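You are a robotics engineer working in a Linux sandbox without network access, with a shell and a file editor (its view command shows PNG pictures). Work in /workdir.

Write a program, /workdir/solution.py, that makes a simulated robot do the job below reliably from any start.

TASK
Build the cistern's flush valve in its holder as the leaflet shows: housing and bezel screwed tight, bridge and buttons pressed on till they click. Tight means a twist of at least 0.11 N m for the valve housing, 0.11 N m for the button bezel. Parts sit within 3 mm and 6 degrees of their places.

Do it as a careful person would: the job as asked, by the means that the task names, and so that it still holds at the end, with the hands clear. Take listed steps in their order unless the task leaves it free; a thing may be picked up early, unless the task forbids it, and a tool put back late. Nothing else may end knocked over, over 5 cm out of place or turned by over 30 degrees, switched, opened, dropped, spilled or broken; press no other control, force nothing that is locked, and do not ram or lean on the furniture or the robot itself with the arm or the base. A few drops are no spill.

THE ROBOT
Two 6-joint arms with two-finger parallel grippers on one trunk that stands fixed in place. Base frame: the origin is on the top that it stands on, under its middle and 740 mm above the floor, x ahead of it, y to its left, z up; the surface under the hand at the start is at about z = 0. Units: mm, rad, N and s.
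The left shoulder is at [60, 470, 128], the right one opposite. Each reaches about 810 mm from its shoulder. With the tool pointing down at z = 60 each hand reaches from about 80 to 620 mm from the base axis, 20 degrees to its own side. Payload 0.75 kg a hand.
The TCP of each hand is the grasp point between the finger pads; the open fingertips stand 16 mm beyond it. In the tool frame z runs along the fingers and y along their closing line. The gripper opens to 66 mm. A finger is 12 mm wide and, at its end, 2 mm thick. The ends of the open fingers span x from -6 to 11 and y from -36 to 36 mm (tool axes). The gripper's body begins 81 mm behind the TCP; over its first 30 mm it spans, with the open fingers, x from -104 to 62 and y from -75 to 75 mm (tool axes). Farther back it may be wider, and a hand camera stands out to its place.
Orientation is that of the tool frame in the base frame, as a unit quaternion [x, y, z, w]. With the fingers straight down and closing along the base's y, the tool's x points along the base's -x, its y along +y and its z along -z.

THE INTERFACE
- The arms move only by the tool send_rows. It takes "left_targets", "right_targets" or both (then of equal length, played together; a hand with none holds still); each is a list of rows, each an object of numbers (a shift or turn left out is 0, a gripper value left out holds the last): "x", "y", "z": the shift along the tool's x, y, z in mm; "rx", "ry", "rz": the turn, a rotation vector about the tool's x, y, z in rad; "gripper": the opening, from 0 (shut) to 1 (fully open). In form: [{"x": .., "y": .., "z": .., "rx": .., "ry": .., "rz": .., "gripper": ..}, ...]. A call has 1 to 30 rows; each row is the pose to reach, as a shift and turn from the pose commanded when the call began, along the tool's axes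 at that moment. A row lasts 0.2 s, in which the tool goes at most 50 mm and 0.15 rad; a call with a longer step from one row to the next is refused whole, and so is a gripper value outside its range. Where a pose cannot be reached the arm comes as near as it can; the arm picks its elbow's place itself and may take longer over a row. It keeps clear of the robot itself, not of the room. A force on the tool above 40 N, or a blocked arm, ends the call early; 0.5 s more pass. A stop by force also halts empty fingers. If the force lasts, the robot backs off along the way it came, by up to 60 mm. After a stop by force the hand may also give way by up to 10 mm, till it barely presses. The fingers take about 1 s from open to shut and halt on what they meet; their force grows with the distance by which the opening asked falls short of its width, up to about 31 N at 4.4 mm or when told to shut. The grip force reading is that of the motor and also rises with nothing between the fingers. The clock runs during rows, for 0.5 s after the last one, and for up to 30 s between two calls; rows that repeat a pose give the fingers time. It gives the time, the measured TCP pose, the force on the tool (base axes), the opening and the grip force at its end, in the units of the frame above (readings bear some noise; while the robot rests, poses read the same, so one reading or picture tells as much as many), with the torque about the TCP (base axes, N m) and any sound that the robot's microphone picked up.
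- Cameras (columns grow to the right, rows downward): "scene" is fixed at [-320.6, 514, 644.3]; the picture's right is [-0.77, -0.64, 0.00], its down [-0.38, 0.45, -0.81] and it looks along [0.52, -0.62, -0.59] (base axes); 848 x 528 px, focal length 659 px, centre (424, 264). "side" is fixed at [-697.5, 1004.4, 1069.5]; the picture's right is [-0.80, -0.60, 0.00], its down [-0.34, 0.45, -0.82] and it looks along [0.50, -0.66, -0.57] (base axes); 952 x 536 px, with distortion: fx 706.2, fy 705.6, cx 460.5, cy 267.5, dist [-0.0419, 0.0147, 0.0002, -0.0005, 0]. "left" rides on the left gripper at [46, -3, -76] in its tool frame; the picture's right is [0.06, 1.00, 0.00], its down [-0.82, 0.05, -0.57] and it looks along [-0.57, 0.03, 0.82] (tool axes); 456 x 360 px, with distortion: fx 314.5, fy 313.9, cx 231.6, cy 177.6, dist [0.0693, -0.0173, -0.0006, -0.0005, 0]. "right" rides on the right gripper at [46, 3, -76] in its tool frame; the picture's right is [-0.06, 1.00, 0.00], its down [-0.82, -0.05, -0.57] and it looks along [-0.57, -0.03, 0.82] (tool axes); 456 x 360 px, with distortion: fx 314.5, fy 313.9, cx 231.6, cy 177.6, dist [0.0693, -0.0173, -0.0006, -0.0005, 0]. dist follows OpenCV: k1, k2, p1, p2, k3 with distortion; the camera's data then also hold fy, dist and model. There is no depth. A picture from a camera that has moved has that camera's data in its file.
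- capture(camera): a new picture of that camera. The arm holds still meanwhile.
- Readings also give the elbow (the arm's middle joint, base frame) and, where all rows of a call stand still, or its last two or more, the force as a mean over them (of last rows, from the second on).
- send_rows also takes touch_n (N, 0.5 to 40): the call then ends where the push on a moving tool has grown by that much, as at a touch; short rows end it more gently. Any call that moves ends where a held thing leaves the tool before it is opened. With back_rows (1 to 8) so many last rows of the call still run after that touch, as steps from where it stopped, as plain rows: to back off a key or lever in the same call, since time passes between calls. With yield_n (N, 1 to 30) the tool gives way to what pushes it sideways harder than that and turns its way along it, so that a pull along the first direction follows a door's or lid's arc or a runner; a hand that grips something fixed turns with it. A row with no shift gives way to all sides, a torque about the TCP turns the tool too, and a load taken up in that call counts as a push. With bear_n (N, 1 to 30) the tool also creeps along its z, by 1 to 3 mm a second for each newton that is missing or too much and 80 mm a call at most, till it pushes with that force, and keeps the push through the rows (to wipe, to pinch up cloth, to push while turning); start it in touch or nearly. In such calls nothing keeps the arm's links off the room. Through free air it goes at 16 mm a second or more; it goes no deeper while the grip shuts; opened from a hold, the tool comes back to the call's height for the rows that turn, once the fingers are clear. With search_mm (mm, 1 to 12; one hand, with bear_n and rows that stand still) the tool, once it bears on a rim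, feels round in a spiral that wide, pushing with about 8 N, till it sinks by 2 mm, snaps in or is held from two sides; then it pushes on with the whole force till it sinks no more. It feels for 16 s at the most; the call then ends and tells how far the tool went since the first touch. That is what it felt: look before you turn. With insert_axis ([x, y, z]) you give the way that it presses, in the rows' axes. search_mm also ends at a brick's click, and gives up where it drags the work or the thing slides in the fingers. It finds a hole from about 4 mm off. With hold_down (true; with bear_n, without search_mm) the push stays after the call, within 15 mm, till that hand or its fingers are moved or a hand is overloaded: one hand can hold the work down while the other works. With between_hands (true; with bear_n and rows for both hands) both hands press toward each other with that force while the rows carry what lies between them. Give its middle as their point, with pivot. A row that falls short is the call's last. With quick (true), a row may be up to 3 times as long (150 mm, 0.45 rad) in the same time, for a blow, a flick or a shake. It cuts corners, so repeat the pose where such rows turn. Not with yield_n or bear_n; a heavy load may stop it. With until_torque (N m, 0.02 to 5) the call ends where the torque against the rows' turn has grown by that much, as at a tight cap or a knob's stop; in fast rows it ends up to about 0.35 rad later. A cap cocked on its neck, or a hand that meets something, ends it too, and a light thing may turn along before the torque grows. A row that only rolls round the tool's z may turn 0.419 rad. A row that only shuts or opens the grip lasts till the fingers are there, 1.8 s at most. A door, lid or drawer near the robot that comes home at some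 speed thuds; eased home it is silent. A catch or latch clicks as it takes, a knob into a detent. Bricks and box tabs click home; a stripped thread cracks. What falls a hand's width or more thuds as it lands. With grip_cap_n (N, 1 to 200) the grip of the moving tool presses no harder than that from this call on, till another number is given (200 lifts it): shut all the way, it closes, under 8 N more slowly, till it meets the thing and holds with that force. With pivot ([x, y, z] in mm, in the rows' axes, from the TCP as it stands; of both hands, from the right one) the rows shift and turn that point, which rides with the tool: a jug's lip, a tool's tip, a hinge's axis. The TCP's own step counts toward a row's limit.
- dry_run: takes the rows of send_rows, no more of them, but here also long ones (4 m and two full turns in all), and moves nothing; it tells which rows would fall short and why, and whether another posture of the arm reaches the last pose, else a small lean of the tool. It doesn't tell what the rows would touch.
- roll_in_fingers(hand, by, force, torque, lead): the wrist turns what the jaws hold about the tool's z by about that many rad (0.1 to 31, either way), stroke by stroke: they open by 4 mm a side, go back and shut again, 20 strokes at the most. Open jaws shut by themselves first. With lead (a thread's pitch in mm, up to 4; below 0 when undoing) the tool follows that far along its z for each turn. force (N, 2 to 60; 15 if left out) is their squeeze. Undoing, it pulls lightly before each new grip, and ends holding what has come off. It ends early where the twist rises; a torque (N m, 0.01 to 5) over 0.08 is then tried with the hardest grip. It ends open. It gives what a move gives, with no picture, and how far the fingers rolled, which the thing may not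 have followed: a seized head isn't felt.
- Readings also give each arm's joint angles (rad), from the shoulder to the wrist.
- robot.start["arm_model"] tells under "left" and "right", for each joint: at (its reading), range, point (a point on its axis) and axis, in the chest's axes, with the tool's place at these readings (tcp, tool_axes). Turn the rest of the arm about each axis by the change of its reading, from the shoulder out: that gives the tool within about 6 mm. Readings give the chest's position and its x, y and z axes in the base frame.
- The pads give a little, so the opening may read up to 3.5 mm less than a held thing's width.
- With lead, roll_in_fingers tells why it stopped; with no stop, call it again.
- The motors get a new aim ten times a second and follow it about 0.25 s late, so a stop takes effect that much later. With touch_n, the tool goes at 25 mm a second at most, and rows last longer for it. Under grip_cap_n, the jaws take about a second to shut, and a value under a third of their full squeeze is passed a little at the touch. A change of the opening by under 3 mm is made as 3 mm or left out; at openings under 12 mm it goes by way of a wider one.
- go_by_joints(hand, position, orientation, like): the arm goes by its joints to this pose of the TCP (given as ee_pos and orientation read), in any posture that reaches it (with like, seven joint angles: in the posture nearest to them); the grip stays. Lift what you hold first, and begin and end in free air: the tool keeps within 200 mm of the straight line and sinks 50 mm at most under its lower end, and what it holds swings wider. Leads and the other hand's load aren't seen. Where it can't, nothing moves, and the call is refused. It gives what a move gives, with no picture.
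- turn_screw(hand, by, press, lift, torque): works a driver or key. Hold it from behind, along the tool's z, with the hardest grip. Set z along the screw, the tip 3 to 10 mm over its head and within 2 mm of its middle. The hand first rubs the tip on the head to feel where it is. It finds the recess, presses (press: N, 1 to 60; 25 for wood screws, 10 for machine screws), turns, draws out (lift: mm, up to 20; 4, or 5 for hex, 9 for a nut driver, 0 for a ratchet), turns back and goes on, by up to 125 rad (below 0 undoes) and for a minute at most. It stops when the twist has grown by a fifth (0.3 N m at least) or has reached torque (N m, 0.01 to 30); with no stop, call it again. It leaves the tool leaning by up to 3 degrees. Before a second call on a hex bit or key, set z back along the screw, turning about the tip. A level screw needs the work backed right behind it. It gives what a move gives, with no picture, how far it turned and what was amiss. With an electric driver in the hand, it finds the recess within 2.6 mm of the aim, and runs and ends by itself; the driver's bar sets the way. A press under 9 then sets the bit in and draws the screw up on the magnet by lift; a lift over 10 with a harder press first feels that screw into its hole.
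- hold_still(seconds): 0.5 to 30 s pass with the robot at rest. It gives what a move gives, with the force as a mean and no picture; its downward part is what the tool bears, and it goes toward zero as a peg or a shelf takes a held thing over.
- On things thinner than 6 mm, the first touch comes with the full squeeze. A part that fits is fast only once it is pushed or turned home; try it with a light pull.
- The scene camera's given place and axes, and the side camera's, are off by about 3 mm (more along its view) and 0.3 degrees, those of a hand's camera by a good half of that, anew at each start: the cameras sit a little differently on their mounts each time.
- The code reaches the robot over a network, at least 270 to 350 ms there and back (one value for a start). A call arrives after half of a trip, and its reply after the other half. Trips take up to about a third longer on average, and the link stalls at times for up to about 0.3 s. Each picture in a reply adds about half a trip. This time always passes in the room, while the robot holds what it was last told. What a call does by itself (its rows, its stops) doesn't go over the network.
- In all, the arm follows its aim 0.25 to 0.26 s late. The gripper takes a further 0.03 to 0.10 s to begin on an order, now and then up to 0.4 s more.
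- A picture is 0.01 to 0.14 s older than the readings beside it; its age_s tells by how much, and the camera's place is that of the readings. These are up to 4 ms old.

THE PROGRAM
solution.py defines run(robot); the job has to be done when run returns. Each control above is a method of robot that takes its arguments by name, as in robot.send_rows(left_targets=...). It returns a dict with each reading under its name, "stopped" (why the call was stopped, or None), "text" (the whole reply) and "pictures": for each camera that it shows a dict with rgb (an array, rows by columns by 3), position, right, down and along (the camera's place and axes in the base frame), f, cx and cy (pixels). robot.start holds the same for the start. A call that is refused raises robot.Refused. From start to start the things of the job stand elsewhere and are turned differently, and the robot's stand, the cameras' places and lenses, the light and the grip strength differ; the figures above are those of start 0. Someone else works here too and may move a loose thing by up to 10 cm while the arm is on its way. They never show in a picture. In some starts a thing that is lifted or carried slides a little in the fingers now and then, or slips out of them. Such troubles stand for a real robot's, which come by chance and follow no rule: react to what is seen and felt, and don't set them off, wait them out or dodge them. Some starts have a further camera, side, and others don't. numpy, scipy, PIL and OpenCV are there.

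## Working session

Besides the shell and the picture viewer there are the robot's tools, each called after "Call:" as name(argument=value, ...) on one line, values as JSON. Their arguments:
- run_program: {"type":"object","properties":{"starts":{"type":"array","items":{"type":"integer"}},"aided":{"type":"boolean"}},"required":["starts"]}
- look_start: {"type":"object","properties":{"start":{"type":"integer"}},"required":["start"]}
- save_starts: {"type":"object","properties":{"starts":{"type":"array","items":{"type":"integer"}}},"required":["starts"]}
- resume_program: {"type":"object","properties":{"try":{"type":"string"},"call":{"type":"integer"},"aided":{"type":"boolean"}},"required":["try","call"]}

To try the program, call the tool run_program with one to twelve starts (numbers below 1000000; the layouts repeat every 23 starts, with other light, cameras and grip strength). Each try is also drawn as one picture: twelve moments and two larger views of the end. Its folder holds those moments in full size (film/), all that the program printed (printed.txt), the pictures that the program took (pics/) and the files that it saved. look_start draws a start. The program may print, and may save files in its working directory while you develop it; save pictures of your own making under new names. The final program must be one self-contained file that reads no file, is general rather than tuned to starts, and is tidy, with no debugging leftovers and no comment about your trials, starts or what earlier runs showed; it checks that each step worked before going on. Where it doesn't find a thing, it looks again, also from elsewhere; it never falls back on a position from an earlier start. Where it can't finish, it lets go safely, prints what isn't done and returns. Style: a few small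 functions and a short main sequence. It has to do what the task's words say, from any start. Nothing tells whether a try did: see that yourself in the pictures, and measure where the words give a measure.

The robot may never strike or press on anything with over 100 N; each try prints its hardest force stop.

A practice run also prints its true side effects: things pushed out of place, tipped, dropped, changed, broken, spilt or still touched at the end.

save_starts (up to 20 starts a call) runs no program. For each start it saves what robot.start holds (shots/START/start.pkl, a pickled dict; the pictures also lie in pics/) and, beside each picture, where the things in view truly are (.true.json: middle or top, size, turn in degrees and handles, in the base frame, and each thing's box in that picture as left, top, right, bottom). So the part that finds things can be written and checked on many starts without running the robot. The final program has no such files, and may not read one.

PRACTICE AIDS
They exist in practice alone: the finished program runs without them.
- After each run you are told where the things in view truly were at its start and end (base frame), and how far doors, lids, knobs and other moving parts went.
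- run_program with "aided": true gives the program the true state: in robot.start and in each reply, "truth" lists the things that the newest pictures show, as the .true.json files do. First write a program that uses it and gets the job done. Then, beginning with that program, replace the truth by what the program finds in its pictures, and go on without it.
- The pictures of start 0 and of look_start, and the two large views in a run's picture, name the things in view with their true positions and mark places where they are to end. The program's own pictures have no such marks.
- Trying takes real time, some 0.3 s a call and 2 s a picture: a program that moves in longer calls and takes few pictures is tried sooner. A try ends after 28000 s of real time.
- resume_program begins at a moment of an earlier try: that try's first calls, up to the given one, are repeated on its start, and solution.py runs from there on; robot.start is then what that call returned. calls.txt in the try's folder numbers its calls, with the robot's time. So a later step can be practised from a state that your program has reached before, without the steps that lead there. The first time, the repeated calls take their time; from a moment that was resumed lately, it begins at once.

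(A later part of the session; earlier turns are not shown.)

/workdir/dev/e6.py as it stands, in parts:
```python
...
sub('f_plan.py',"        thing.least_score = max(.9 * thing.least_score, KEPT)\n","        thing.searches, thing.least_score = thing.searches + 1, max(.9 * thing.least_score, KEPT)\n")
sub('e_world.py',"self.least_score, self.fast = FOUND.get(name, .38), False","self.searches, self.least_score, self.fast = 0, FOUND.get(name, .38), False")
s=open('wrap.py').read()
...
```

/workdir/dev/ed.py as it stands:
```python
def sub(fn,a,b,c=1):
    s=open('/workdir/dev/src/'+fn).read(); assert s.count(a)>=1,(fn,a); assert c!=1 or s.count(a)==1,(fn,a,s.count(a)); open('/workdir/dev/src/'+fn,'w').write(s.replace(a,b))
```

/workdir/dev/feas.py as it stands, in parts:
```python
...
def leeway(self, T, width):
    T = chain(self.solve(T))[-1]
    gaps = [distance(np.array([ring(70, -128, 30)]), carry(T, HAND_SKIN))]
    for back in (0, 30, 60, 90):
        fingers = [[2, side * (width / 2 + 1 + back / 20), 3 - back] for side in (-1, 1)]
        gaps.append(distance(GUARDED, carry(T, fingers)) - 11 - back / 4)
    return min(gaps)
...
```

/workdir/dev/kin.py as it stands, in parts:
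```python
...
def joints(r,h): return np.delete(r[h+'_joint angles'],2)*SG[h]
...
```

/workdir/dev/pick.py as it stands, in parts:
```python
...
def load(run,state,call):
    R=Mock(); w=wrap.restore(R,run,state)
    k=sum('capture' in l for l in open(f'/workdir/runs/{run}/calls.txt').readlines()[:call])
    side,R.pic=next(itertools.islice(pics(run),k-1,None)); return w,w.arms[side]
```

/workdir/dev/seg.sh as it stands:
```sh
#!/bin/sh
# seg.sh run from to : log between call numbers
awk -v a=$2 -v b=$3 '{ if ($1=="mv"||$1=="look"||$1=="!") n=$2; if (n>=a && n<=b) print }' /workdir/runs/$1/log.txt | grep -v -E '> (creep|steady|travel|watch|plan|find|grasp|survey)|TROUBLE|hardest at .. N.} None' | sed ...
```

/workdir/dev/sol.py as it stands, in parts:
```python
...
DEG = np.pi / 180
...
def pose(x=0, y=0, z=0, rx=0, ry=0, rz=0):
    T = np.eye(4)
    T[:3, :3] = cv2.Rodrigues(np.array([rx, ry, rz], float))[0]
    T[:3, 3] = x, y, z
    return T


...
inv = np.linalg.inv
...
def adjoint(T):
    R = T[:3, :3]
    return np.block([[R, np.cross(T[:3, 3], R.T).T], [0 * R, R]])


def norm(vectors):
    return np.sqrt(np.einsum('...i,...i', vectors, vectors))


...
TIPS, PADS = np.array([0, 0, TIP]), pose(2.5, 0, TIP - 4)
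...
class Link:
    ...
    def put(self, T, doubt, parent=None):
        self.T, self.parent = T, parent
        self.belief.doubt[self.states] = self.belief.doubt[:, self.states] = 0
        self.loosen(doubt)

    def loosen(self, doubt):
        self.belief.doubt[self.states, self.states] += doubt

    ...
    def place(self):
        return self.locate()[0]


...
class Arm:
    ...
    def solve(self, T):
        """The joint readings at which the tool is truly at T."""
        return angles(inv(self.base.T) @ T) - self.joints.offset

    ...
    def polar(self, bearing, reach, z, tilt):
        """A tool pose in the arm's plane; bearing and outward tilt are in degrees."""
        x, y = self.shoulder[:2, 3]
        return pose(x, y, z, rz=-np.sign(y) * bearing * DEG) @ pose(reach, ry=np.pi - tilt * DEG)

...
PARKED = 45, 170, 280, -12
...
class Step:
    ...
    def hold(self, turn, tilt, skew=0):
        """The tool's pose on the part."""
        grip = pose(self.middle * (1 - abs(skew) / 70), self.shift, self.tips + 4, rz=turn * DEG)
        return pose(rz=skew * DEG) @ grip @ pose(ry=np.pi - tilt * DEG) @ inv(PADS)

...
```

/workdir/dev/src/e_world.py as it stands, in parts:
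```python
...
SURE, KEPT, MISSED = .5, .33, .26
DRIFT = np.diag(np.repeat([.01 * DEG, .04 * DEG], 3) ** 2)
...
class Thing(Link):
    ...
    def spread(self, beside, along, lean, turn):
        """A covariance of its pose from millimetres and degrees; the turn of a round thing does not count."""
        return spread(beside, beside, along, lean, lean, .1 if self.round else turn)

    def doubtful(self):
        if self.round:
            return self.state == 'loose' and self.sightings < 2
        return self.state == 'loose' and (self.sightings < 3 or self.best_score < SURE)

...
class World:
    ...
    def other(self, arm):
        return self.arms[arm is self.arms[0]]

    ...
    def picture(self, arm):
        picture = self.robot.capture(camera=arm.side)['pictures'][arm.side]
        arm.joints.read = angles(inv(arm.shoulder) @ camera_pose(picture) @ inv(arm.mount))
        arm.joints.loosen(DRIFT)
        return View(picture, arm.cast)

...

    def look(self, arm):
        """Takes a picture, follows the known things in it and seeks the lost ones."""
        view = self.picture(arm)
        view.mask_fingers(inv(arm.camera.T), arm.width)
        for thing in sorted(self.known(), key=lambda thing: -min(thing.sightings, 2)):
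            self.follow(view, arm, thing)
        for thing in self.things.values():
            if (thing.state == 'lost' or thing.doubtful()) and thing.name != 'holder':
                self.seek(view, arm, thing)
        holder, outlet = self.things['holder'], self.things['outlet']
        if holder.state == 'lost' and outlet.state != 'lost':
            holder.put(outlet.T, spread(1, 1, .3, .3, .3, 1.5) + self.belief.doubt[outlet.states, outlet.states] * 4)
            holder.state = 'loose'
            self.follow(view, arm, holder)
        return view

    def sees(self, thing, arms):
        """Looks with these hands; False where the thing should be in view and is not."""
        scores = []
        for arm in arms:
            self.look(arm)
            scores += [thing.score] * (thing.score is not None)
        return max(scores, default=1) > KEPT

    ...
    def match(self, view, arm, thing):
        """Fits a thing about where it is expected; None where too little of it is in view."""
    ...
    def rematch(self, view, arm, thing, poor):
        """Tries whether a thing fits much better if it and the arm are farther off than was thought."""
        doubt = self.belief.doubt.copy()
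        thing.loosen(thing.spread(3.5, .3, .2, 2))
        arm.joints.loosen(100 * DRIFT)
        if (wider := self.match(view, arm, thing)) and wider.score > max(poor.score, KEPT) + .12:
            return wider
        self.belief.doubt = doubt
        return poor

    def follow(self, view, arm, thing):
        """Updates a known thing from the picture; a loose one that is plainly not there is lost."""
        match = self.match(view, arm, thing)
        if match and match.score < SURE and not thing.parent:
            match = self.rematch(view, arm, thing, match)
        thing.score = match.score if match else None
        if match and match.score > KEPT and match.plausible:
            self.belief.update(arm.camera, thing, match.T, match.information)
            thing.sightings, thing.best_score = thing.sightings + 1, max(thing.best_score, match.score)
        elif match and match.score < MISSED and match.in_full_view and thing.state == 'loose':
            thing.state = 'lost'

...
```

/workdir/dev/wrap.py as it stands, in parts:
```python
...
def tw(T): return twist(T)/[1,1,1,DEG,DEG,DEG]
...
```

View /workdir/dev/m.png

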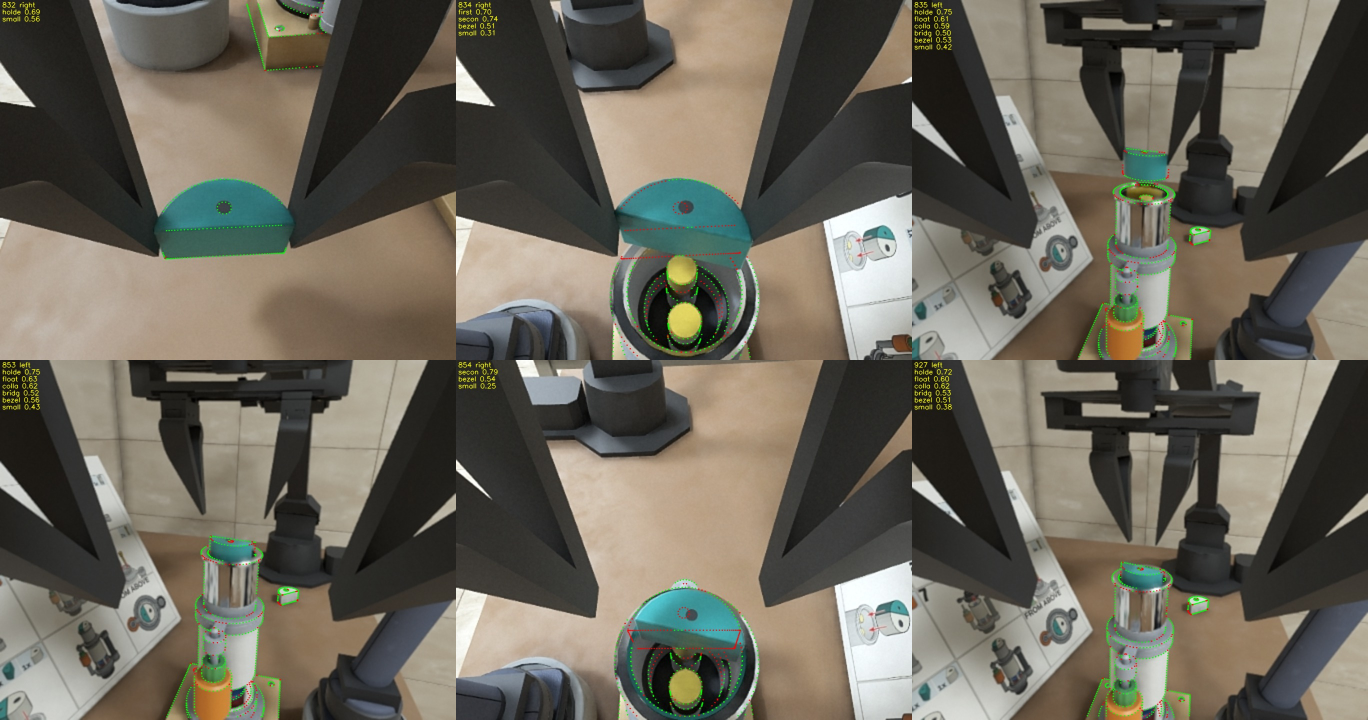

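```bash
cd /workdir/dev; mkdir -p kp/x122; python - <<'E'
import shutil,glob
calls=open('/workdir/runs/039_start122/calls.txt').readlines()
print(calls[830:836])
E
sh seg.sh 039_start198 58 83 | cut -c1-130; sh seg.sh 039_start86 868 975 | grep -E 'L[0-9]|>|!|Fit' | cut -c1-140; cat off2.py
```

```text
['831 1164.2 s send_rows\n', '832 1164.5 s capture\n', '833 1169.5 s send_rows\n', '834 1169.8 s capture\n', '835 1170.5 s capture\n', '836 1172.5 s send_rows\n']
58l [-0.9 0.5 76.1 -0.1 -0.2 0.1] F [1 0 -3] M0.01 w16 
59l [0.2 0.2 73.7 -0.3 -0.2 -0.0] F [0 2 5] M-0.00 w17 
60l [1.8 -0.2 72.1 -0.7 0.0 -0.0] F [-1 2 10] M0.00 w17 
61l [1.7 -0.3 65.8 -0.7 0.1 -0.0] F [0 2 9] M0.02 w17 
62l [1.6 -0.3 59.8 -0.6 -0.2 -0.1] F [0 1 9] M0.02 w17 
63l [1.0 -0.6 54.4 -0.1 -0.0 0.2] F [0 2 10] M0.01 w17 
64l [1.0 -0.8 48.5 -0.3 0.1 0.2] F [0 2 10] M-0.00 w17 
65l [0.6 -0.7 42.7 -0.4 0.1 -0.2] F [-1 2 11] M0.06 w17 
66l [0.4 -0.6 36.5 0.1 0.1 -0.1] F [-1 1 13] M0.02 w16 
67l [0.4 -0.6 36.5 0.1 0.1 -0.1] F [-1 2 21] M0.02 w16 
 ! 68 send_rows {} stopped in row 3 (left hand): the force on the tool passed its limit at 40 N (the readings are from after the s
68l [0.4 -0.5 36.6 -0.2 0.1 -0.1] F [0 1 -1] M-0.01 w16 
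69l [0.4 -0.5 36.5 -0.2 -0.0 -0.1] F [-1 3 5] M0.05 w16 
70l [0.5 -0.5 36.6 -0.2 -0.3 0.1] F [-1 2 2] M-0.00 w16 
71l [0.5 -0.4 36.6 -0.3 -0.1 0.0] F [1 0 5] M0.05 w16 
72l [0.5 -0.5 36.6 -0.3 -0.1 0.0] F [-1 2 8] M0.02 w16 
73l [0.6 -0.6 36.7 -0.8 0.1 0.1] F [-1 1 15] M0.06 w16 
74l [0.6 -0.7 36.8 -0.8 0.1 0.1] F [-1 0 20] M0.02 w16 
75l [0.6 -0.7 36.8 -0.8 0.1 0.1] F [-2 2 29] M0.01 w16 
 > let_go seal #75 t=152
76l [-0.2 -0.6 37.0 -0.5 0.1 0.1] F [0 -1 2] M0.04 w16 
77l [-1.3 -0.4 36.8 -0.2 0.1 0.1] F [0 1 -0] M-0.04 w16 
78l tip[-1.2 0.8 3.2] F [0 0 -1] M0.04 w29 
79l tip[-1.8 1.7 36.8] F [0 -2 -8] M-0.01 w29 
 > check seal #79 t=159
 L80 l seal set 0.70 [-0.6 0.2 38.6 -0.4 -0.1 -0.0] true[0 -0] z[38 56] tilt 0 yaw 15 
 L81 r seal set 0.73 [-0.6 0.2 38.7 -0.2 -0.0 -0.0] true[0 -0] z[38 56] tilt 0 yaw 15 
 > check seal #81 t=159
 L82 l seal set 0.71 [-0.6 0.2 38.7 -0.3 -0.0 -0.0] true[0 -0] z[38 56] tilt 0 yaw 15 
 L83 r seal set 0.72 [-0.6 0.2 38.7 -0.2 -0.0 -0.0] true[0 -0] z[38 56] tilt 0 yaw 15 
> fit piston #83 t=159
 chosen None ['left', (0, 120), (0, 0)]
 > take piston #83 t=159
 > lower #868 t=1180
 L869 r held 0.63 [3.5 0.2 222.3 0.5 -0.3 -0.6] grip[0.2 -0.0 1.0 -0.1 -0.0] true[14 0] z[221 244] tilt 1 yaw -1 
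 L870 l held 0.55 [3.5 0.1 222.3 0.6 -0.3 -0.6] grip[0.2 -0.0 1.0 -0.1 0.0] true[14 0] z[221 244] tilt 1 yaw -1 
 L872 r held 0.66 [3.3 -0.5 216.1 0.0 -0.3 -0.2] grip[0.3 0.1 1.3 0.1 -0.0] true[13 0] z[215 237] tilt 0 yaw -1 
 L873 l held 0.50 [3.2 -0.6 215.7 0.0 -0.3 -0.2] grip[0.3 0.1 1.1 0.1 -0.1] true[13 0] z[215 237] tilt 0 yaw -1 
 > let_go #880 t=1194
 > check #884 t=1200
 L885 l set 0.59 [-0.0 0.2 197.5 -0.9 -0.7 -0.4] true[10 -1] z[198 220] tilt 0 yaw -5 
 L886 r set 0.73 [0.2 0.2 197.7 -1.6 0.0 -4.5] true[10 -1] z[198 220] tilt 0 yaw -5 
Fitting the large button: the does not sit in its place.
> recover #886 t=1200
> fit #896 t=1217
 > take #896 t=1217
 L899 r loose 0.76 [0.5 0.3 197.8 -1.7 -0.0 -5.1] true[10 -1] z[198 220] tilt 0 yaw -5 
 L903 r loose 0.64 [0.6 0.4 197.8 -2.0 0.1 -5.2] true[10 -1] z[198 220] tilt 0 yaw -5 
 L907 r loose 0.62 [0.6 0.3 197.8 -2.0 0.1 -5.2] true[10 -1] z[198 220] tilt 0 yaw -5 
 > bring #908 t=1233
 L910 r held 0.65 [0.6 1.0 225.6 -0.3 0.0 -5.3] grip[-0.3 -0.1 2.8 -0.3 1.9] true[10 0] z[225 247] tilt 0 yaw -5 
 > lower #911 t=1237
 L912 r held 0.62 [2.4 -0.4 220.9 -0.3 0.2 0.5] grip[-0.3 -0.1 2.8 -0.4 1.7] true[12 -1] z[220 242] tilt 0 yaw 0 
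 L913 l held 0.53 [2.3 -0.5 220.6 -0.3 0.2 0.5] grip[-0.3 -0.1 2.7 -0.5 1.8] true[12 -1] z[220 242] tilt 0 yaw 0 
 L915 r held 0.65 [2.5 0.1 216.6 0.2 0.1 0.1] grip[-0.3 -0.1 2.9 -0.5 1.9] true[12 -1] z[215 238] tilt 0 yaw 0 
 L916 l held 0.49 [2.4 -0.1 216.1 0.1 0.1 0.1] grip[-0.3 -0.2 2.6 -0.6 1.8] true[12 -1] z[215 238] tilt 0 yaw 0 
 > let_go #923 t=1251
 > check #927 t=1258
 L928 l set 0.65 [0.0 0.1 197.7 -0.9 -0.7 -0.4] true[10 -1] z[198 220] tilt 0 yaw -5 
 L929 r set 0.73 [0.3 0.2 197.7 -1.7 0.1 -4.4] true[10 -1] z[198 220] tilt 0 yaw -5 
Fitting the large button: the does not sit in its place.
> recover #929 t=1258
> fit #935 t=1269
 > take #935 t=1269
 L938 r loose 0.76 [0.5 0.2 197.8 -1.8 0.1 -4.7] true[10 -1] z[198 220] tilt 0 yaw -5 
 L942 r loose 0.69 [0.6 0.3 197.9 -2.1 0.0 -4.6] true[10 -1] z[198 220] tilt 0 yaw -5 
 L946 r loose 0.62 [0.6 0.2 197.9 -2.2 0.0 -4.6] true[10 -1] z[198 220] tilt 0 yaw -5 
 > bring #947 t=1285
 L949 r held 0.65 [0.5 0.0 224.4 -0.1 -0.1 -4.7] grip[-0.7 -0.0 0.6 -0.1 2.1] true[10 -1] z[224 246] tilt 0 yaw -5 
 > lower #950 t=1289
 L951 r held 0.64 [2.8 -0.5 222.4 -0.1 0.1 0.4] grip[-0.7 -0.0 0.8 -0.1 2.2] true[12 -1] z[222 244] tilt 0 yaw 1 
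 L952 l held 0.58 [2.8 -0.6 222.3 -0.1 0.1 0.4] grip[-0.7 -0.1 0.7 -0.2 2.2] true[12 -1] z[222 244] tilt 0 yaw 1 
 L954 r held 0.63 [2.8 0.9 216.1 -0.3 -0.2 -0.3] grip[-0.6 -0.1 0.8 -0.2 2.1] true[12 1] z[215 238] tilt 0 yaw 0 
 L955 l held 0.56 [2.7 0.9 215.9 -0.3 -0.2 -0.4] grip[-0.7 -0.1 0.7 -0.2 2.1] true[12 1] z[215 238] tilt 0 yaw 0 
 > let_go #961 t=1302
 > check #964 t=1307
 L965 l set 0.65 [0.0 -0.1 197.6 -0.9 -0.2 0.2] true[10 0] z[198 220] tilt 0 yaw -2 
 L966 r set 0.75 [0.1 -0.0 197.7 -1.3 -0.0 -1.6] true[10 0] z[198 220] tilt 0 yaw -2 
 > press #966 t=1307
 ! 975 send_rows {'heard': 'snap'} None
"""replays a run's survey; gives (world, [(arm, view, camera place)])"""
import sys,time
from common import *
import sol
from sol import *
from off1 import Mock,true_places,err
def pics(run):
    if os.path.exists(f'sv/{run}.pkl') and run<'030':
        L=[(a.side=='right',p) for a,q,p in pickle.load(open(f'sv/{run}.pkl','rb'))[1]]
        yield from ([] if run<'009' else [L[7],L[15]])+L; return
    for f in sorted(glob.glob(f'/workdir/runs/{run}/pics/*t.png') or glob.glob(f'kp/{run}/*t.png'),key=lambda f:int(f.split('/')[-1].split('_')[0])):
        if '/000_' in f: continue
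        p=json.load(open(f[:-3]+'json')); p['rgb']=cv2.imread(f)[...,::-1]; yield f.endswith('right.png'),p
def replay(run):
    s=int(run.split('start')[1]); R=Mock(); f=f'/workdir/runs/{run}/start.pkl'
    R.start=pickle.load(open(f,'rb')) if os.path.exists(f) else start(s); w=World(R); out=[]; old=run<'009'
    for i,(side,p) in zip(range(16 if old else 18),pics(run)):
        arm=w.arms[side]; arm.tool.put(pose(),SHAKE,arm.joints); R.pic=p
        if (i%8==0 if old else i<2): w.gauge_camera(arm)
        if old or i>1: v=w.look(arm); out.append((arm,v,arm.joints.read.copy(),p))
    return w,out,true_places(s%23)
if __name__=='__main__':
  for run in sys.argv[1:]:
    w,out,W=replay(run); R=w.robot
    for o in (w,*w.arms): o.robot=None
    print(run,' '.join(f'{n[:5]}:{t.sightings}{err(t,W).round().astype(int).tolist() if t.state!="lost" else "LOST"}'.replace(' ','') for n,t in w.things.items() if t.state=='lost' or t.sightings<2 or norm(err(t,W))>12),flush=True)
```

```bash
cd /workdir/dev; cat ed.py full.sh part.sh res.sh mk.sh; cat src/c_filter.py; python - <<'E'
import re,glob,collections,numpy as np
D=collections.defaultdict(list)
for f in glob.glob('/workdir/runs/03[3-9]_*/log.txt'):
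    holder=None
    for l in open(f):
        m=re.match(r'\s+mv \d+ (.) \d+ part',l)
        if m: holder=m[1]
        m=re.match(r' look \d+ (.) (.*?) (held|set) (\S+)',l)
        if m and m[4]!='-': D[m[2],m[3],m[1]==holder].append(float(m[4]))
for k in sorted(D): print(k,len(D[k]),np.percentile(D[k],[1,10,50,90]).round(2))
E
```

```text
def sub(fn,a,b,c=1):
    s=open('/workdir/dev/src/'+fn).read(); assert s.count(a)>=1,(fn,a); assert c!=1 or s.count(a)==1,(fn,a,s.count(a)); open('/workdir/dev/src/'+fn,'w').write(s.replace(a,b))
#!/bin/sh
cat > /workdir/solution.py <<F
import sys; sys.path.insert(0,'/workdir/dev')
import wrap, sol
def run(robot):
    wrap.main(robot, sol.run)
F
#!/bin/sh
# part.sh n : only the first n steps
cat > /workdir/solution.py <<F
import sys; sys.path.insert(0,'/workdir/dev')
import wrap, sol
from sol import *
del sol.STEPS[$1:]
$2
def run(robot):
    wrap.main(robot, sol.run)
F
#!/bin/sh
# res.sh run n first last [python lines]
cat > /workdir/solution.py <<F
import sys; sys.path.insert(0,'/workdir/dev')
import wrap, sol
from sol import *
def body(robot):
    w=wrap.restore(robot,'$1',$2)
    $5
    all(sol.attempt(w,st) for st in STEPS[$3:$4])
    wrap.save(w,'end')
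def run(robot):
    wrap.main(robot, body)
F
#!/bin/sh
cd /workdir/dev && cat src/*.py > sol.py
# ---------------------------------------------------------------- what is known, and how well

class Link:
    """A rigid link whose pose on its parent has six error states in the filter."""

    def __init__(self, belief, T, doubt, parent=None):
        self.belief, self.states = belief, slice(6 * len(belief.links), 6 * len(belief.links) + 6)
        belief.links.append(self)
        belief.doubt = np.pad(belief.doubt, (0, 6))
        self.put(T, doubt, parent)

    def put(self, T, doubt, parent=None):
        self.T, self.parent = T, parent
        self.belief.doubt[self.states] = self.belief.doubt[:, self.states] = 0
        self.loosen(doubt)

    def loosen(self, doubt):
        self.belief.doubt[self.states, self.states] += doubt

    def correct(self, change):
        self.T = self.T @ pose(*change)

    def locate(self):
        """The pose in the base frame, and its twist for a unit of each error state."""
        T, twists = self.parent.locate() if self.parent else (np.eye(4), np.zeros((6, len(self.belief.doubt))))
        twists[:, self.states] = adjoint(T @ self.T)
        return T @ self.T, twists

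    @property
    def place(self):
        return self.locate()[0]


class Joints(Link):
    """An arm's six joints; the error states are the offsets of their readings."""
    read = offset = np.zeros(6)

    def correct(self, change):
        self.offset = self.offset + change

    def locate(self):
        T, twists = self.parent.locate()
        frames = [T @ F for F in chain(self.read + self.offset)]
        twists[:, self.states] = joint_twists(frames, np.zeros(3))
        return frames[-1], twists


class Belief:
    """The Kalman filter over all links."""

    def __init__(self):
        self.links, self.doubt = [], np.zeros((0, 0))

    def between(self, frame, link):
        """The pose of a link in another's frame, its covariance, and its slope in the states."""
        (A, a), (B, b) = frame.locate(), link.locate()
        slope = adjoint(inv(B)) @ (b - a)
        return inv(A) @ B, slope @ self.doubt @ slope.T + spread(.1, .1, .1, .1, .1, .1), slope

    def update(self, frame, link, fitted, information):
        expected, doubt, slope = self.between(frame, link)
        gain = self.doubt @ slope.T
        change = gain @ np.linalg.solve(doubt, twist(inv(expected) @ fitted))
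        self.doubt -= gain @ information @ inv(np.eye(6) + doubt @ information) @ gain.T
        self.doubt = (self.doubt + self.doubt.T) / 2
        for each in self.links:
            each.correct(change[each.states])


# ---------------------------------------------------------------- the arms

UPPER_ARM, ELBOW_BEND, FOREARM, WRIST = 305.85, .19595, 300, 199.7
LOW = np.array([-3.05, -1.81, .62, -1.8, .25, -2.95])
HIGH = np.array([3.05, 1.2, 2.75, 1.8, 2.16, 2.95])


def chain(q):
    """The frames of the six joints from the shoulder; the last is the tool's."""
    steps = [pose(rz=q[0]), pose(ry=q[1]),
             pose(UPPER_ARM * np.sin(ELBOW_BEND), 0, UPPER_ARM * np.cos(ELBOW_BEND), ry=q[2]),
             pose(z=FOREARM, rz=q[3]), pose(ry=q[4]), pose(z=WRIST, rz=q[5])]
    return list(itertools.accumulate(steps, np.matmul))


def joint_twists(frames, point):
    axes = np.array([F[:3, axis] for F, axis in zip(frames, (2, 1, 1, 2, 1, 2))])
    return np.c_[np.cross(axes, point - np.array(frames)[:, :3, 3]), axes].T


def angles(T):
    """The joint angles, elbow up, for a tool pose; out of reach, those of the stretched arm."""
    x, y, z = wrist = T[:3, 3] - WRIST * T[:3, 2]
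    bend = np.arccos(np.clip((wrist @ wrist - UPPER_ARM ** 2 - FOREARM ** 2) / (2 * UPPER_ARM * FOREARM), -1, 1))
    lean = np.arctan2(np.hypot(x, y), z) - np.arctan2(FOREARM * np.sin(bend), UPPER_ARM + FOREARM * np.cos(bend))
    R = pose(ry=-lean - bend) @ pose(rz=-np.arctan2(y, x)) @ T
    return np.array([np.arctan2(y, x), lean - ELBOW_BEND, bend + ELBOW_BEND, np.arctan2(R[1, 2], R[0, 2]),
                     np.arccos(np.clip(R[2, 2], -1, 1)), np.arctan2(R[2, 1], -R[2, 0])])

Traceback (most recent call last):
  File "<stdin>", line 9, in <module>
ValueError: could not convert string to float: '0.65/0.7/0'
```

```bash
cd /workdir/dev; cat > t18.py <<'E'
import re,glob,collections,numpy as np,sys
D=collections.defaultdict(list)
for f in [f for a in sys.argv[1:] for f in glob.glob(f'/workdir/runs/{a}_*/log.txt')]:
    holder=None
    for l in open(f):
        m=re.match(r'\s+mv \d+ (.) \d+ part',l)
        if m: holder=m[1]
        m=re.match(r' look \d+ (.) (.*?) (held|set) (\d\.\d+|-)',l)
        if m: D[m[2],m[3],m[1]==holder].append(float(m[4]) if m[4]!='-' else np.nan)
for n in sorted({k[0] for k in D}):
    print(f'{n:13s}',' | '.join(f"{s[0]}{'N' if o else 'F'} {len(D[n,s,o])} nan{np.isnan(D[n,s,o]).mean():.1f} "+' '.join(f'{x*100:.0f}' for x in np.nanpercentile(D[n,s,o]+[np.nan],[1,10,50])) for s in ('held','set') for o in (True,False)))
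E
python t18.py 034 037 038 039 2>/dev/null
```

```text
bezel         hN 48 nan0.0 45 50 55 | hF 32 nan0.1 37 38 41 | sN 41 nan0.0 40 41 51 | sF 184 nan0.0 38 40 47
bridge        hN 45 nan0.0 46 50 55 | hF 30 nan0.0 43 45 50 | sN 30 nan0.0 50 53 60 | sF 30 nan0.0 39 44 50
collar        hN 45 nan1.0 nan nan nan | hF 30 nan0.0 46 49 57 | sN 15 nan0.0 46 48 53 | sF 15 nan1.0 nan nan nan
first rod     hN 45 nan0.0 39 47 57 | hF 30 nan0.0 54 55 62 | sN 15 nan0.0 44 50 58 | sF 15 nan0.0 46 46 54
float         hN 49 nan0.0 51 61 66 | hF 34 nan0.0 34 42 48 | sN 15 nan0.0 62 66 70 | sF 15 nan1.0 nan nan nan
housing       hN 48 nan0.2 49 59 62 | hF 32 nan0.0 39 41 50 | sN 37 nan0.5 54 63 74 | sF 164 nan0.0 39 44 56
large button  hN 132 nan0.0 40 48 61 | hF 96 nan0.0 40 45 52 | sN 30 nan0.0 67 72 74 | sF 30 nan0.0 59 65 74
piston        hN 52 nan0.0 57 60 71 | hF 34 nan0.0 44 47 62 | sN 16 nan0.0 62 62 69 | sF 16 nan0.0 47 50 62
seal          hN 67 nan0.0 30 36 62 | hF 44 nan0.0 25 39 64 | sN 44 nan0.0 68 71 77 | sF 44 nan0.0 50 63 72
second rod    hN 48 nan0.0 32 39 54 | hF 32 nan0.0 50 53 64 | sN 16 nan0.0 38 42 56 | sF 16 nan0.0 31 35 47
small button  hN 79 nan0.0 26 53 67 | hF 52 nan0.2 28 42 52 | sN 32 nan0.0 23 53 60 | sF 32 nan0.0 37 44 54
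tube          hN 45 nan0.0 49 52 61 | hF 30 nan0.0 54 57 64 | sN 15 nan0.0 55 55 61 | sF 15 nan0.0 38 42 49
```

```bash
cd /workdir/dev; python - <<'E'
from ed import sub
sub('e_world.py','''    def doubtful(self):
''','''    def leeway(self):
        """A covariance of how far it may have moved unnoticed."""
        if self.state == 'held':
            return 16 * self.play
        return self.spread(3, 5, 2, 8) if self.parent else self.spread(3.5, .3, .2, 2)

    def doubtful(self):
''')
sub('e_world.py','''    def look(self, arm):
        """Takes a picture, follows the known things in it and seeks the lost ones."""''','''    def look(self, arm, wanted=None):
        """Takes a picture, follows the known things in it and seeks the lost ones."""''')
sub('e_world.py','''            self.follow(view, arm, thing)
        for thing in self.things.values():''','''            self.follow(view, arm, thing, thing is wanted and norm((arm.tool.place - thing.place)[:2, 3]) < 60)
        for thing in self.things.values():''')
sub('e_world.py','''            self.look(arm)
            scores''','''            self.look(arm, thing)
            scores''')
sub('e_world.py','''thing.loosen(thing.spread(3.5, .3, .2, 2))
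        arm''','''thing.loosen(thing.leeway())
        arm''')
sub('e_world.py','''    def follow(self, view, arm, thing):''','''    def follow(self, view, arm, thing, at_hand=False):''')
sub('e_world.py','''if match and match.score < SURE and not thing.parent:''','''if match and (at_hand or match.score < SURE and not thing.parent):''')
E
cat > t19.py <<'E'
"""held / set parts: perturb the belief and see whether the near camera recovers it"""
from pick import *
import re,copy
from wrap import f,tw
rng=np.random.default_rng(1)
def cases(run):
    st=None; holder=None; w=None; k=0
    for l in open(f'/workdir/runs/{run}/log.txt'):
        if m:=re.match(r'\s*> (fit|press) .*#(\d+)',l): st=int(m[2])
        if m:=re.match(r'\s+mv \d+ (.) \d+ (part|tip).* w ([\d.]+)',l):
            if m[2]=='part': holder=m[1]
            if m[1]==holder: w=float(m[3])
        if (m:=re.match(r' look (\d+) (.) (.*?) (held|set) (\d\.\d+) \[(.*?)\]',l)) and m[2]==holder:
            yield st,int(m[1]),m[3],m[4],float(m[5]),np.array(m[6].split(),float),w
def setup(run,st,call,name,state,score,v,width):
    w,arm=load(run,st,call); t=w.things[name]; arm.width=width
    w.picture(arm); o=w.things['outlet']; rel=pose(*v[:3],-v[4]*DEG,v[3]*DEG,0)@pose(rz=v[5]*DEG)
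    if state=='held':
        t.hold=inv(inv(arm.tool.place)@o.place@rel); lever=adjoint(t.hold@PADS)
        t.play=lever@spread(1.5,.3,1.5,.5,2,.1 if t.round else 2)@lever.T
        t.put(inv(t.hold),t.play+spread(1,1,1,.3,.3,.3),arm.tool)
    else: t.put(rel,t.spread(1,2.5,1.5,2),o); arm.joints.loosen(300*DRIFT)
    t.state=state
    w.other(arm).joints.read=w.other(arm).solve(w.other(arm).polar(*PARKED))
    w.seek=lambda *a:None
    return w,arm,t
if __name__=='__main__':
  for run in sys.argv[1:]:
    seen=collections.Counter()
    for c in cases(run):
        seen[c[2:4]]+=1
        if seen[c[2:4]]!=(2 if c[3]=='held' else 1) and not (run.endswith('122') and c[1] in (834,854)): continue
        w,arm,t=setup(run,*c); T00=t.T; w.sees(t,[arm]); T0=t.T; s0=t.score
        if s0 is None: continue
        out=f'{c[1]} {c[2][:6]} {c[3]} {c[4]:.2f} {s0:.2f} {f(tw(inv(T00)@T0),0)}'
        P=[('z',pose(z=6)),('x',pose(5)),('p+',pose(ry=12*DEG)),('p-',pose(ry=-12*DEG))] if c[3]=='held' else [('z',pose(z=6))]
        if not t.round: P+=[('y7',pose(rz=7*DEG)),('y-17',pose(rz=-17*DEG)),('y24',pose(rz=24*DEG))]
        for n,p in P:
            w2=w; D=w.belief.doubt.copy(); keep=[(l,l.T,getattr(l,'offset',None)) for l in w.belief.links]
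            t.T=PADS@p@inv(PADS)@T0 if c[3]=='held' else T0@p
            t.loosen(t.play if c[3]=='held' else t.spread(1,2.5,1.5,2)); t0=time.process_time(); w.sees(t,[arm]); dt=time.process_time()-t0
            e=tw(inv(T0)@t.T); e[5]*=not t.round
            if norm(e[:3])>1.5 or norm(e[3:])>2.5: out+=f' {n}:{t.score or 0:.2f}{f(e,0)}'
            w.belief.doubt=D
            for l,T,o in keep:
                l.T=T
                if o is not None: l.offset=o
        print(out.replace('-0 ','0 ').replace('-0]','0]'),f'{dt:.1f}s',flush=True)
E
sh mk.sh; export OMP_NUM_THREADS=1; (python t19.py 039_start122 > o1.txt 2>&1 &); timeout 560 python t19.py 039_start185 > o2.txt 2>&1; sleep 20; cat o1.txt o2.txt
```

```text
52 seal held 0.61 0.62 [0 -1 0 0 0 0] z:0.62[1 1 -2 1 -1 0] p+:0.50[0 0 -3 -4 7 0] p-:0.50[0 0 2 5 -8 0] 0.4s
74 seal set 0.67 0.67 [1 0 1 0 1 0] 0.2s
107 piston held 0.74 0.74 [0 0 0 0 0 0] p+:0.00[-14 -4 1 -3 12 0] p-:0.51[13 4 2 3 -13 0] 0.2s
120 piston set 0.69 0.70 [0 0 1 0 0 0] 0.2s
140 housin held 0.61 0.61 [0 0 0 0 0 0] p+:0.00[-19 -5 2 -3 12 0] p-:0.12[19 5 2 3 -12 0] 0.3s
270 tube held 0.63 0.63 [0 0 0 0 0 0] z:0.50[1 0 -5 0 -1 0] p+:0.31[19 0 2 0 -12 0] p-:0.25[-19 0 2 0 12 0] 0.2s
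285 tube set 0.61 0.68 [0 0 2 0 0 0] 0.2s
302 float held 0.63 0.64 [0 0 0 0 0 0] p+:0.33[-2 0 3 0 11 0] p-:0.29[5 0 1 0 -12 0] 0.2s
325 float set 0.72 0.71 [1 0 0 0 0 0] 0.2s
358 collar set 0.56 0.53 [0 0 0 0 0 0] 0.2s
375 bridge held 0.57 0.57 [-1 0 0 0 0 0] p+:0.26[2 -3 0 -10 -6 0] p-:0.26[-2 3 0 10 6 0] y-17:0.38[0 0 0 0 0 17] y24:0.39[0 0 0 0 0 -24] 0.4s
391 bridge set 0.65 0.65 [0 0 0 0 0 0] 0.4s
421 first  held 0.59 0.60 [0 0 0 0 0 0] z:0.53[-1 0 -2 0 -1 0] p+:0.35[1 0 2 0 -9 0] p-:0.43[-4 0 0 0 10 0] 0.1s
438 first  set 0.59 0.61 [0 0 1 0 0 0] z:0.58[1 0 2 0 0 0] 0.2s
454 second held 0.59 0.58 [0 0 0 0 0 0] z:0.53[-1 0 -2 0 -1 0] p+:0.26[7 0 1 0 -12 0] p-:0.00[-7 0 1 0 12 0] 0.1s
471 second set 0.61 0.64 [0 0 1 0 0 0] z:0.67[1 0 3 0 1 0] 0.2s
486 bezel held 0.53 0.53 [0 0 0 0 0 0] z:0.38[-2 0 -3 0 1 0] p+:0.21[7 0 1 0 -12 0] p-:0.27[-7 0 1 0 12 0] 0.3s
505 bezel set 0.55 0.56 [0 0 -1 0 0 0] 0.2s
796 small  held 0.85 0.85 [0 0 0 0 0 0] x:0.72[-1 0 0 0 3 0] p+:0.94[2 0 2 0 -7 0] p-:0.79[-2 0 -1 0 6 0] y-17:0.92[-1 -1 0 -2 3 0] y24:0.91[-1 1 0 2 4 0] 0.1s
834 small  held 0.31 0.73 [-1 -1 0 0 -1 -17] p+:0.63[0 0 0 3 -2 -1] p-:0.39[-4 -1 -4 -3 7 1] 0.2s
854 small  set 0.25 0.62 [0 0 0 -2 0 -13] 0.2s
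1157 large  held 0.49 0.50 [0 0 0 0 0 0] p+:0.40[1 0 0 0 -3 0] p-:0.54[-7 0 -1 0 15 0] 0.1s
51 seal held 0.63 0.64 [-1 0 -1 0 0 0] p+:0.51[0 0 -2 -4 8 0] p-:0.65[1 1 -5 5 -9 0] 0.4s
77 seal set 0.79 0.82 [0 0 0 0 0 0] 0.2s
95 piston held 0.74 0.74 [0 0 0 0 0 0] p+:0.00[-14 -4 2 -3 12 0] p-:0.53[17 5 2 4 -12 0] 0.2s
108 piston set 0.73 0.73 [0 0 0 0 0 0] 0.2s
127 housin held 0.60 0.60 [0 0 0 0 0 0] p+:0.00[-19 -5 2 -3 12 0] p-:0.15[19 5 2 3 -12 0] 0.2s
248 tube held 0.54 0.53 [0 0 0 0 0 0] z:0.43[0 0 -5 0 -1 0] p+:0.37[10 0 -2 0 -7 0] p-:0.19[-20 0 2 0 12 0] 0.2s
265 tube set 0.55 0.60 [0 1 1 0 0 0] 0.2s
280 float held 0.68 0.68 [0 0 0 0 0 0] p+:0.34[-2 0 3 0 11 0] p-:0.30[5 0 0 0 -12 0] 0.3s
304 float set 0.67 0.66 [0 1 0 0 0 0] 0.2s
348 collar set 0.68 0.69 [0 0 0 0 0 0] 0.2s
366 bridge held 0.52 0.52 [0 0 0 0 0 0] p+:0.26[3 2 0 6 -10 0] p-:0.29[-3 -2 1 -6 10 0] 0.4s
383 bridge set 0.53 0.53 [0 0 0 0 0 0] 0.3s
412 first  held 0.46 0.45 [0 0 0 0 0 0] z:0.47[-1 0 -4 0 -2 0] p+:0.29[8 0 1 0 -12 0] p-:0.36[-4 0 1 0 11 0] 0.1s
430 first  set 0.47 0.49 [0 0 1 0 0 0] z:0.48[1 0 2 0 1 0] 0.2s
445 second held 0.44 0.44 [0 0 0 0 0 0] z:0.39[-1 0 -2 0 -1 0] x:0.44[1 0 2 0 1 0] p+:0.22[7 0 1 0 -12 0] p-:0.17[-7 0 1 0 12 0] 0.2s
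461 second set 0.39 0.48 [1 0 2 0 0 0] z:0.54[1 0 4 0 1 0] 0.2s
479 bezel held 0.50 0.50 [0 0 0 0 0 0] z:0.34[-1 0 -2 0 1 0] p+:0.26[7 0 1 0 -12 0] p-:0.28[-7 0 1 0 12 0] 0.3s
500 bezel set 0.47 0.49 [-1 0 -1 0 1 0] 0.2s
632 small  held 0.73 0.74 [0 0 0 0 0 0] 0.2s
648 small  set 0.55 0.57 [0 0 -1 0 0 1] 0.2s
691 large  held 0.60 0.62 [0 0 0 0 0 0] p+:0.47[4 0 2 1 -6 0] p-:0.34[0 0 1 0 14 0] 0.2s
707 large  set 0.74 0.76 [0 0 1 0 -1 0] 0.2s
```

```bash
cd /workdir/dev; cat > t20.py <<'E'
import re,glob,collections,numpy as np,sys
N=0
for fn in sorted(f for a in sys.argv[1:] for f in glob.glob(f'/workdir/runs/{a}_*/log.txt')):
    seq=[]; N+=1
    def flush():
        if seq:
            tilt=[s[3]-np.hypot(*s[2][3:5]) for s in seq]; dz=[s[4]-s[2][2] for s in seq]; g=np.array([s[5] for s in seq])
            yaw=[(s[6]-s[2][5]+90)%180-90 for s in seq] if 'butt' in seq[0][1] or 'brid' in seq[0][1] else [0]
            if max(np.abs(tilt))>2.5 or np.ptp(g[:,:3],axis=0).max()>3 or np.abs(g[:,3:]).max()>4 or max(np.abs(yaw))>4 or np.abs(g[:,:3]).max()>5:
                print(fn.split('/')[3],seq[0][0],seq[0][1],'tilt err',np.round(tilt[:7]).astype(int),'dz',np.round(dz[:7]).astype(int),'g',g[0].round().astype(int),g[-1].round().astype(int),'yaw',int(max(np.abs(yaw))))
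        seq.clear()
    for l in open(fn):
        if '> take' in l: flush()
        m=re.match(r' look (\d+) (.) (.*?) held (\S+) \[(.*?)\] grip\[(.*?)\](.*)',l)
        if m:
            v=np.array(m[5].split(),float); T=re.findall(r'z\[(\S+) \S+\] tilt (\d+) yaw (-?\d+)',m[7])
            if T:
                t=min(T,key=lambda t:abs(float(t[0])-v[2])); seq.append((m[1],m[3],v,float(t[1]),float(t[0]),np.array(m[6].split(),float),float(t[2])))
    flush()
print(N)
E
python t20.py '02[4-9]' '03[0-9]' | cut -c1-170
```

```text
025_start0 652 small button tilt err [-7  8  8  8  8  9  9] dz [5 1 1 1 1 2 2] g [ 0  0 -3  0  8] [ 0  0 -6  0  8] yaw 1
026_start0 682 small button tilt err [-3  0  0  0  0] dz [1 1 0 0 0] g [-1  0  1  0 -1] [0 0 2 0 1] yaw 1
027_start2 576 small button tilt err [13  9  9  7  7] dz [-5 -3 -3 -1 -1] g [ 0  1 -1 -2 -1] [ 0 -2 -3 -9  0] yaw 0
027_start3 556 small button tilt err [0 0 0 0 0] dz [0 1 0 1 0] g [0 0 1 0 0] [0 0 1 0 0] yaw 6
027_start8 557 bezel tilt err [ 0  0 -2 -2 -3] dz [-2 -3  0  0  0] g [1 1 3 0 0] [-3  1  0  0  5] yaw 0
028_start46 539 small button tilt err [-1  0  0 -1 -1] dz [0 1 0 1 0] g [ 6  0 -1  0  0] [ 6  0 -1  0 -1] yaw 0
028_start53 584 small button tilt err [0 0 0 0 0] dz [ 1  0  0 -1 -1] g [ 0 -7 -1  0  0] [ 0 -5  0  0  0] yaw 2
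028_start58 664 large button tilt err [0 1 1 1 1 0 0] dz [-1 -1  0  0  0 -1 -1] g [0 0 0 0 0] [  6   0   2   0 -18] yaw 0
028_start58 759 large button tilt err [-1 -2 -1  3  1  2  2] dz [ 1  1  0  1 -1  0  0] g [ 1  0  2  0 -1] [ 1  0  2  0 -1] yaw 1
028_start58 1029 large button tilt err [ 0 -2 -2  1  1  0  0] dz [-1  0  0 -1 -1  0  0] g [-1  0  1  0  0] [ 0  0  1  0 -5] yaw 1
028_start58 1118 large button tilt err [ 0 -1 -1  1  0  2  2] dz [0 1 0 1 0 0 0] g [1 0 0 0 0] [ 3  0  1 -1 -6] yaw 1
028_start59 97 piston tilt err [-1  0  0  0  0] dz [-2 -2 -1 -1 -1] g [0 0 1 0 0] [-1  0 -5  0  0] yaw 0
029_start84 583 small button tilt err [0 1 0 1 0] dz [-1  0 -1 -1 -1] g [ 0 -3  1  0  0] [ 0 -4  1 -2  0] yaw 9
031_start15 105 small button tilt err [0 1 1 1 1] dz [-2 -1 -1 -1 -1] g [ 0 -2  1  0  0] [ 0 -3  1 -2  0] yaw 10
033_start105 365 bridge tilt err [ 0  0 -1 -1 -1] dz [-1 -6 -1  0  0] g [0 0 1 0 0] [ 0  0 -5  0  0] yaw 3
033_start106 126 housing tilt err [1 0 1 1 1] dz [ -1 -10  -1  -1  -1] g [0 0 1 0 0] [ 0  0 -8  0  0] yaw 0
033_start106 357 bridge tilt err [0 0 0 0 0] dz [-2 -1 -1 -1 -1] g [0 0 1 0 0] [ 0  0 -2  0  0] yaw 0
033_start92 329 collar tilt err [3 4 4 4 3] dz [ 0  0 -1 -1 -1] g [0 0 0 0 0] [-1  0  1  0  0] yaw 0
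033_start92 841 large button tilt err [ 1 -1  0 -1 -1] dz [ 0 -1 -1  0  0] g [-2  0  1  0  0] [-4  0  1  0 -5] yaw 0
033_start94 1017 small button tilt err [5 3 0 0 0 0] dz [-2 -7 -1 -1  0  0] g [0 4 1 0 0] [ 0 -8  0 -2 -1] yaw 1
033_start94 1044 small button tilt err [-1 -1  0  0  2  2] dz [ 1  1  0 -1 -2 -2] g [-1  0  1  0  0] [ 3  0  2 -1  1] yaw 15
033_start94 1085 small button tilt err [0 0 0 1 1] dz [ 0  0  0 -1 -1] g [ 2  0 -1 -1  2] [ 2  0  0 -1  2] yaw 5
034_start130 820 small button tilt err [20 20 19  3  0  0] dz [-8 -8 -9 -8 -2 -2] g [0 1 0 0 0] [  0  -7   1 -20  -1] yaw 5
034_start131 474 second rod tilt err [0 2 1 0 0] dz [-3 -3 -1  0 -1] g [-1  0 -3  0  0] [-2  1 -5  1  0] yaw 0
034_start137 121 housing tilt err [0 0 0 0 0] dz [-1 -1 -1  0  0] g [0 0 0 0 0] [-1  0 -4  0  0] yaw 0
039_start122 832 small button tilt err [0 1 0 0 0] dz [ 1  0 -1  0  0] g [0 0 1 0 0] [2 0 2 1 0] yaw 17
039_start122 1189 large button tilt err [ 0  0  0  0  0 -1 -1] dz [ 1  0 -1 -1 -1 -1 -1] g [0 0 0 0 0] [  1   0   0   0 -10] yaw 1
039_start122 1278 large button tilt err [ 0 -1 -1  0  0 -1 -1] dz [ 1  1  0  0 -1 -1 -1] g [-2  0  0  0  0] [ 0  0  0  0 -6] yaw 1
039_start122 1366 large button tilt err [-1  0  0  1  1  0  0] dz [2 0 0 0 0 0 0] g [-1  0  0  0  0] [ 2  0  0  0 -7] yaw 2
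039_start122 1461 large button tilt err [-1  1  1  0  0  1  1] dz [ 1 -1  0  0  0  0  0] g [0 0 0 0 0] [ 3  0  0  0 -9] yaw 2
039_start122 1557 large button tilt err [0 0 0 0 0 1 1] dz [2 1 0 0 0 0 0] g [-2  0  0  0  0] [  2   0   1   0 -14] yaw 2
039_start122 1654 large button tilt err [0 1 1 0 0 0 0] dz [2 0 0 0 1 0 0] g [-1  0  0  0  0] [  2   0   0   0 -16] yaw 3
039_start159 121 housing tilt err [0 0 0 0 0] dz [ 0 -3 -2  0 -1] g [ 1  0 -1  0  0] [ 0  0 -5  0  1] yaw 0
039_start187 294 float tilt err [-1  1  1  1  1  4  4] dz [ 0  0  0 -1 -1 -3 -2] g [ 1  0 -1  0 -1] [0 0 0 0 5] yaw 0
039_start198 99 piston tilt err [1 0 0 0 0] dz [-2 -2 -1 -1 -1] g [1 0 2 0 0] [ 1  0 -2  0 -1] yaw 0
039_start204 91 piston tilt err [ 0 -1 -1 -1 -1] dz [-1 -2 -1 -1 -1] g [0 0 2 0 0] [-2  0 -3  0  1] yaw 0
039_start204 148 housing tilt err [0 0 1 0 1] dz [-9 -9 -2 -1 -1] g [0 0 1 0 0] [ 0  0 -8  0  0] yaw 0
039_start204 395 bridge tilt err [ 0  0  0 -1  0] dz [ 0 -1 -1  0 -1] g [0 0 1 0 0] [ 0  0 -3  0  0] yaw 0
039_start86 129 housing tilt err [-1  0  0  1  1] dz [ 0  0 -1 -1 -1] g [-1  0 -6  0  0] [-1  0 -6  0  0] yaw 0
64
```

```bash
cd /workdir/dev; sh mk.sh; sh full.sh; cp -r src src_040; cat ../solution.py; awk 'length>120' sol.py
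```

```text
import sys; sys.path.insert(0,'/workdir/dev')
import wrap, sol
def run(robot):
    wrap.main(robot, sol.run)
```

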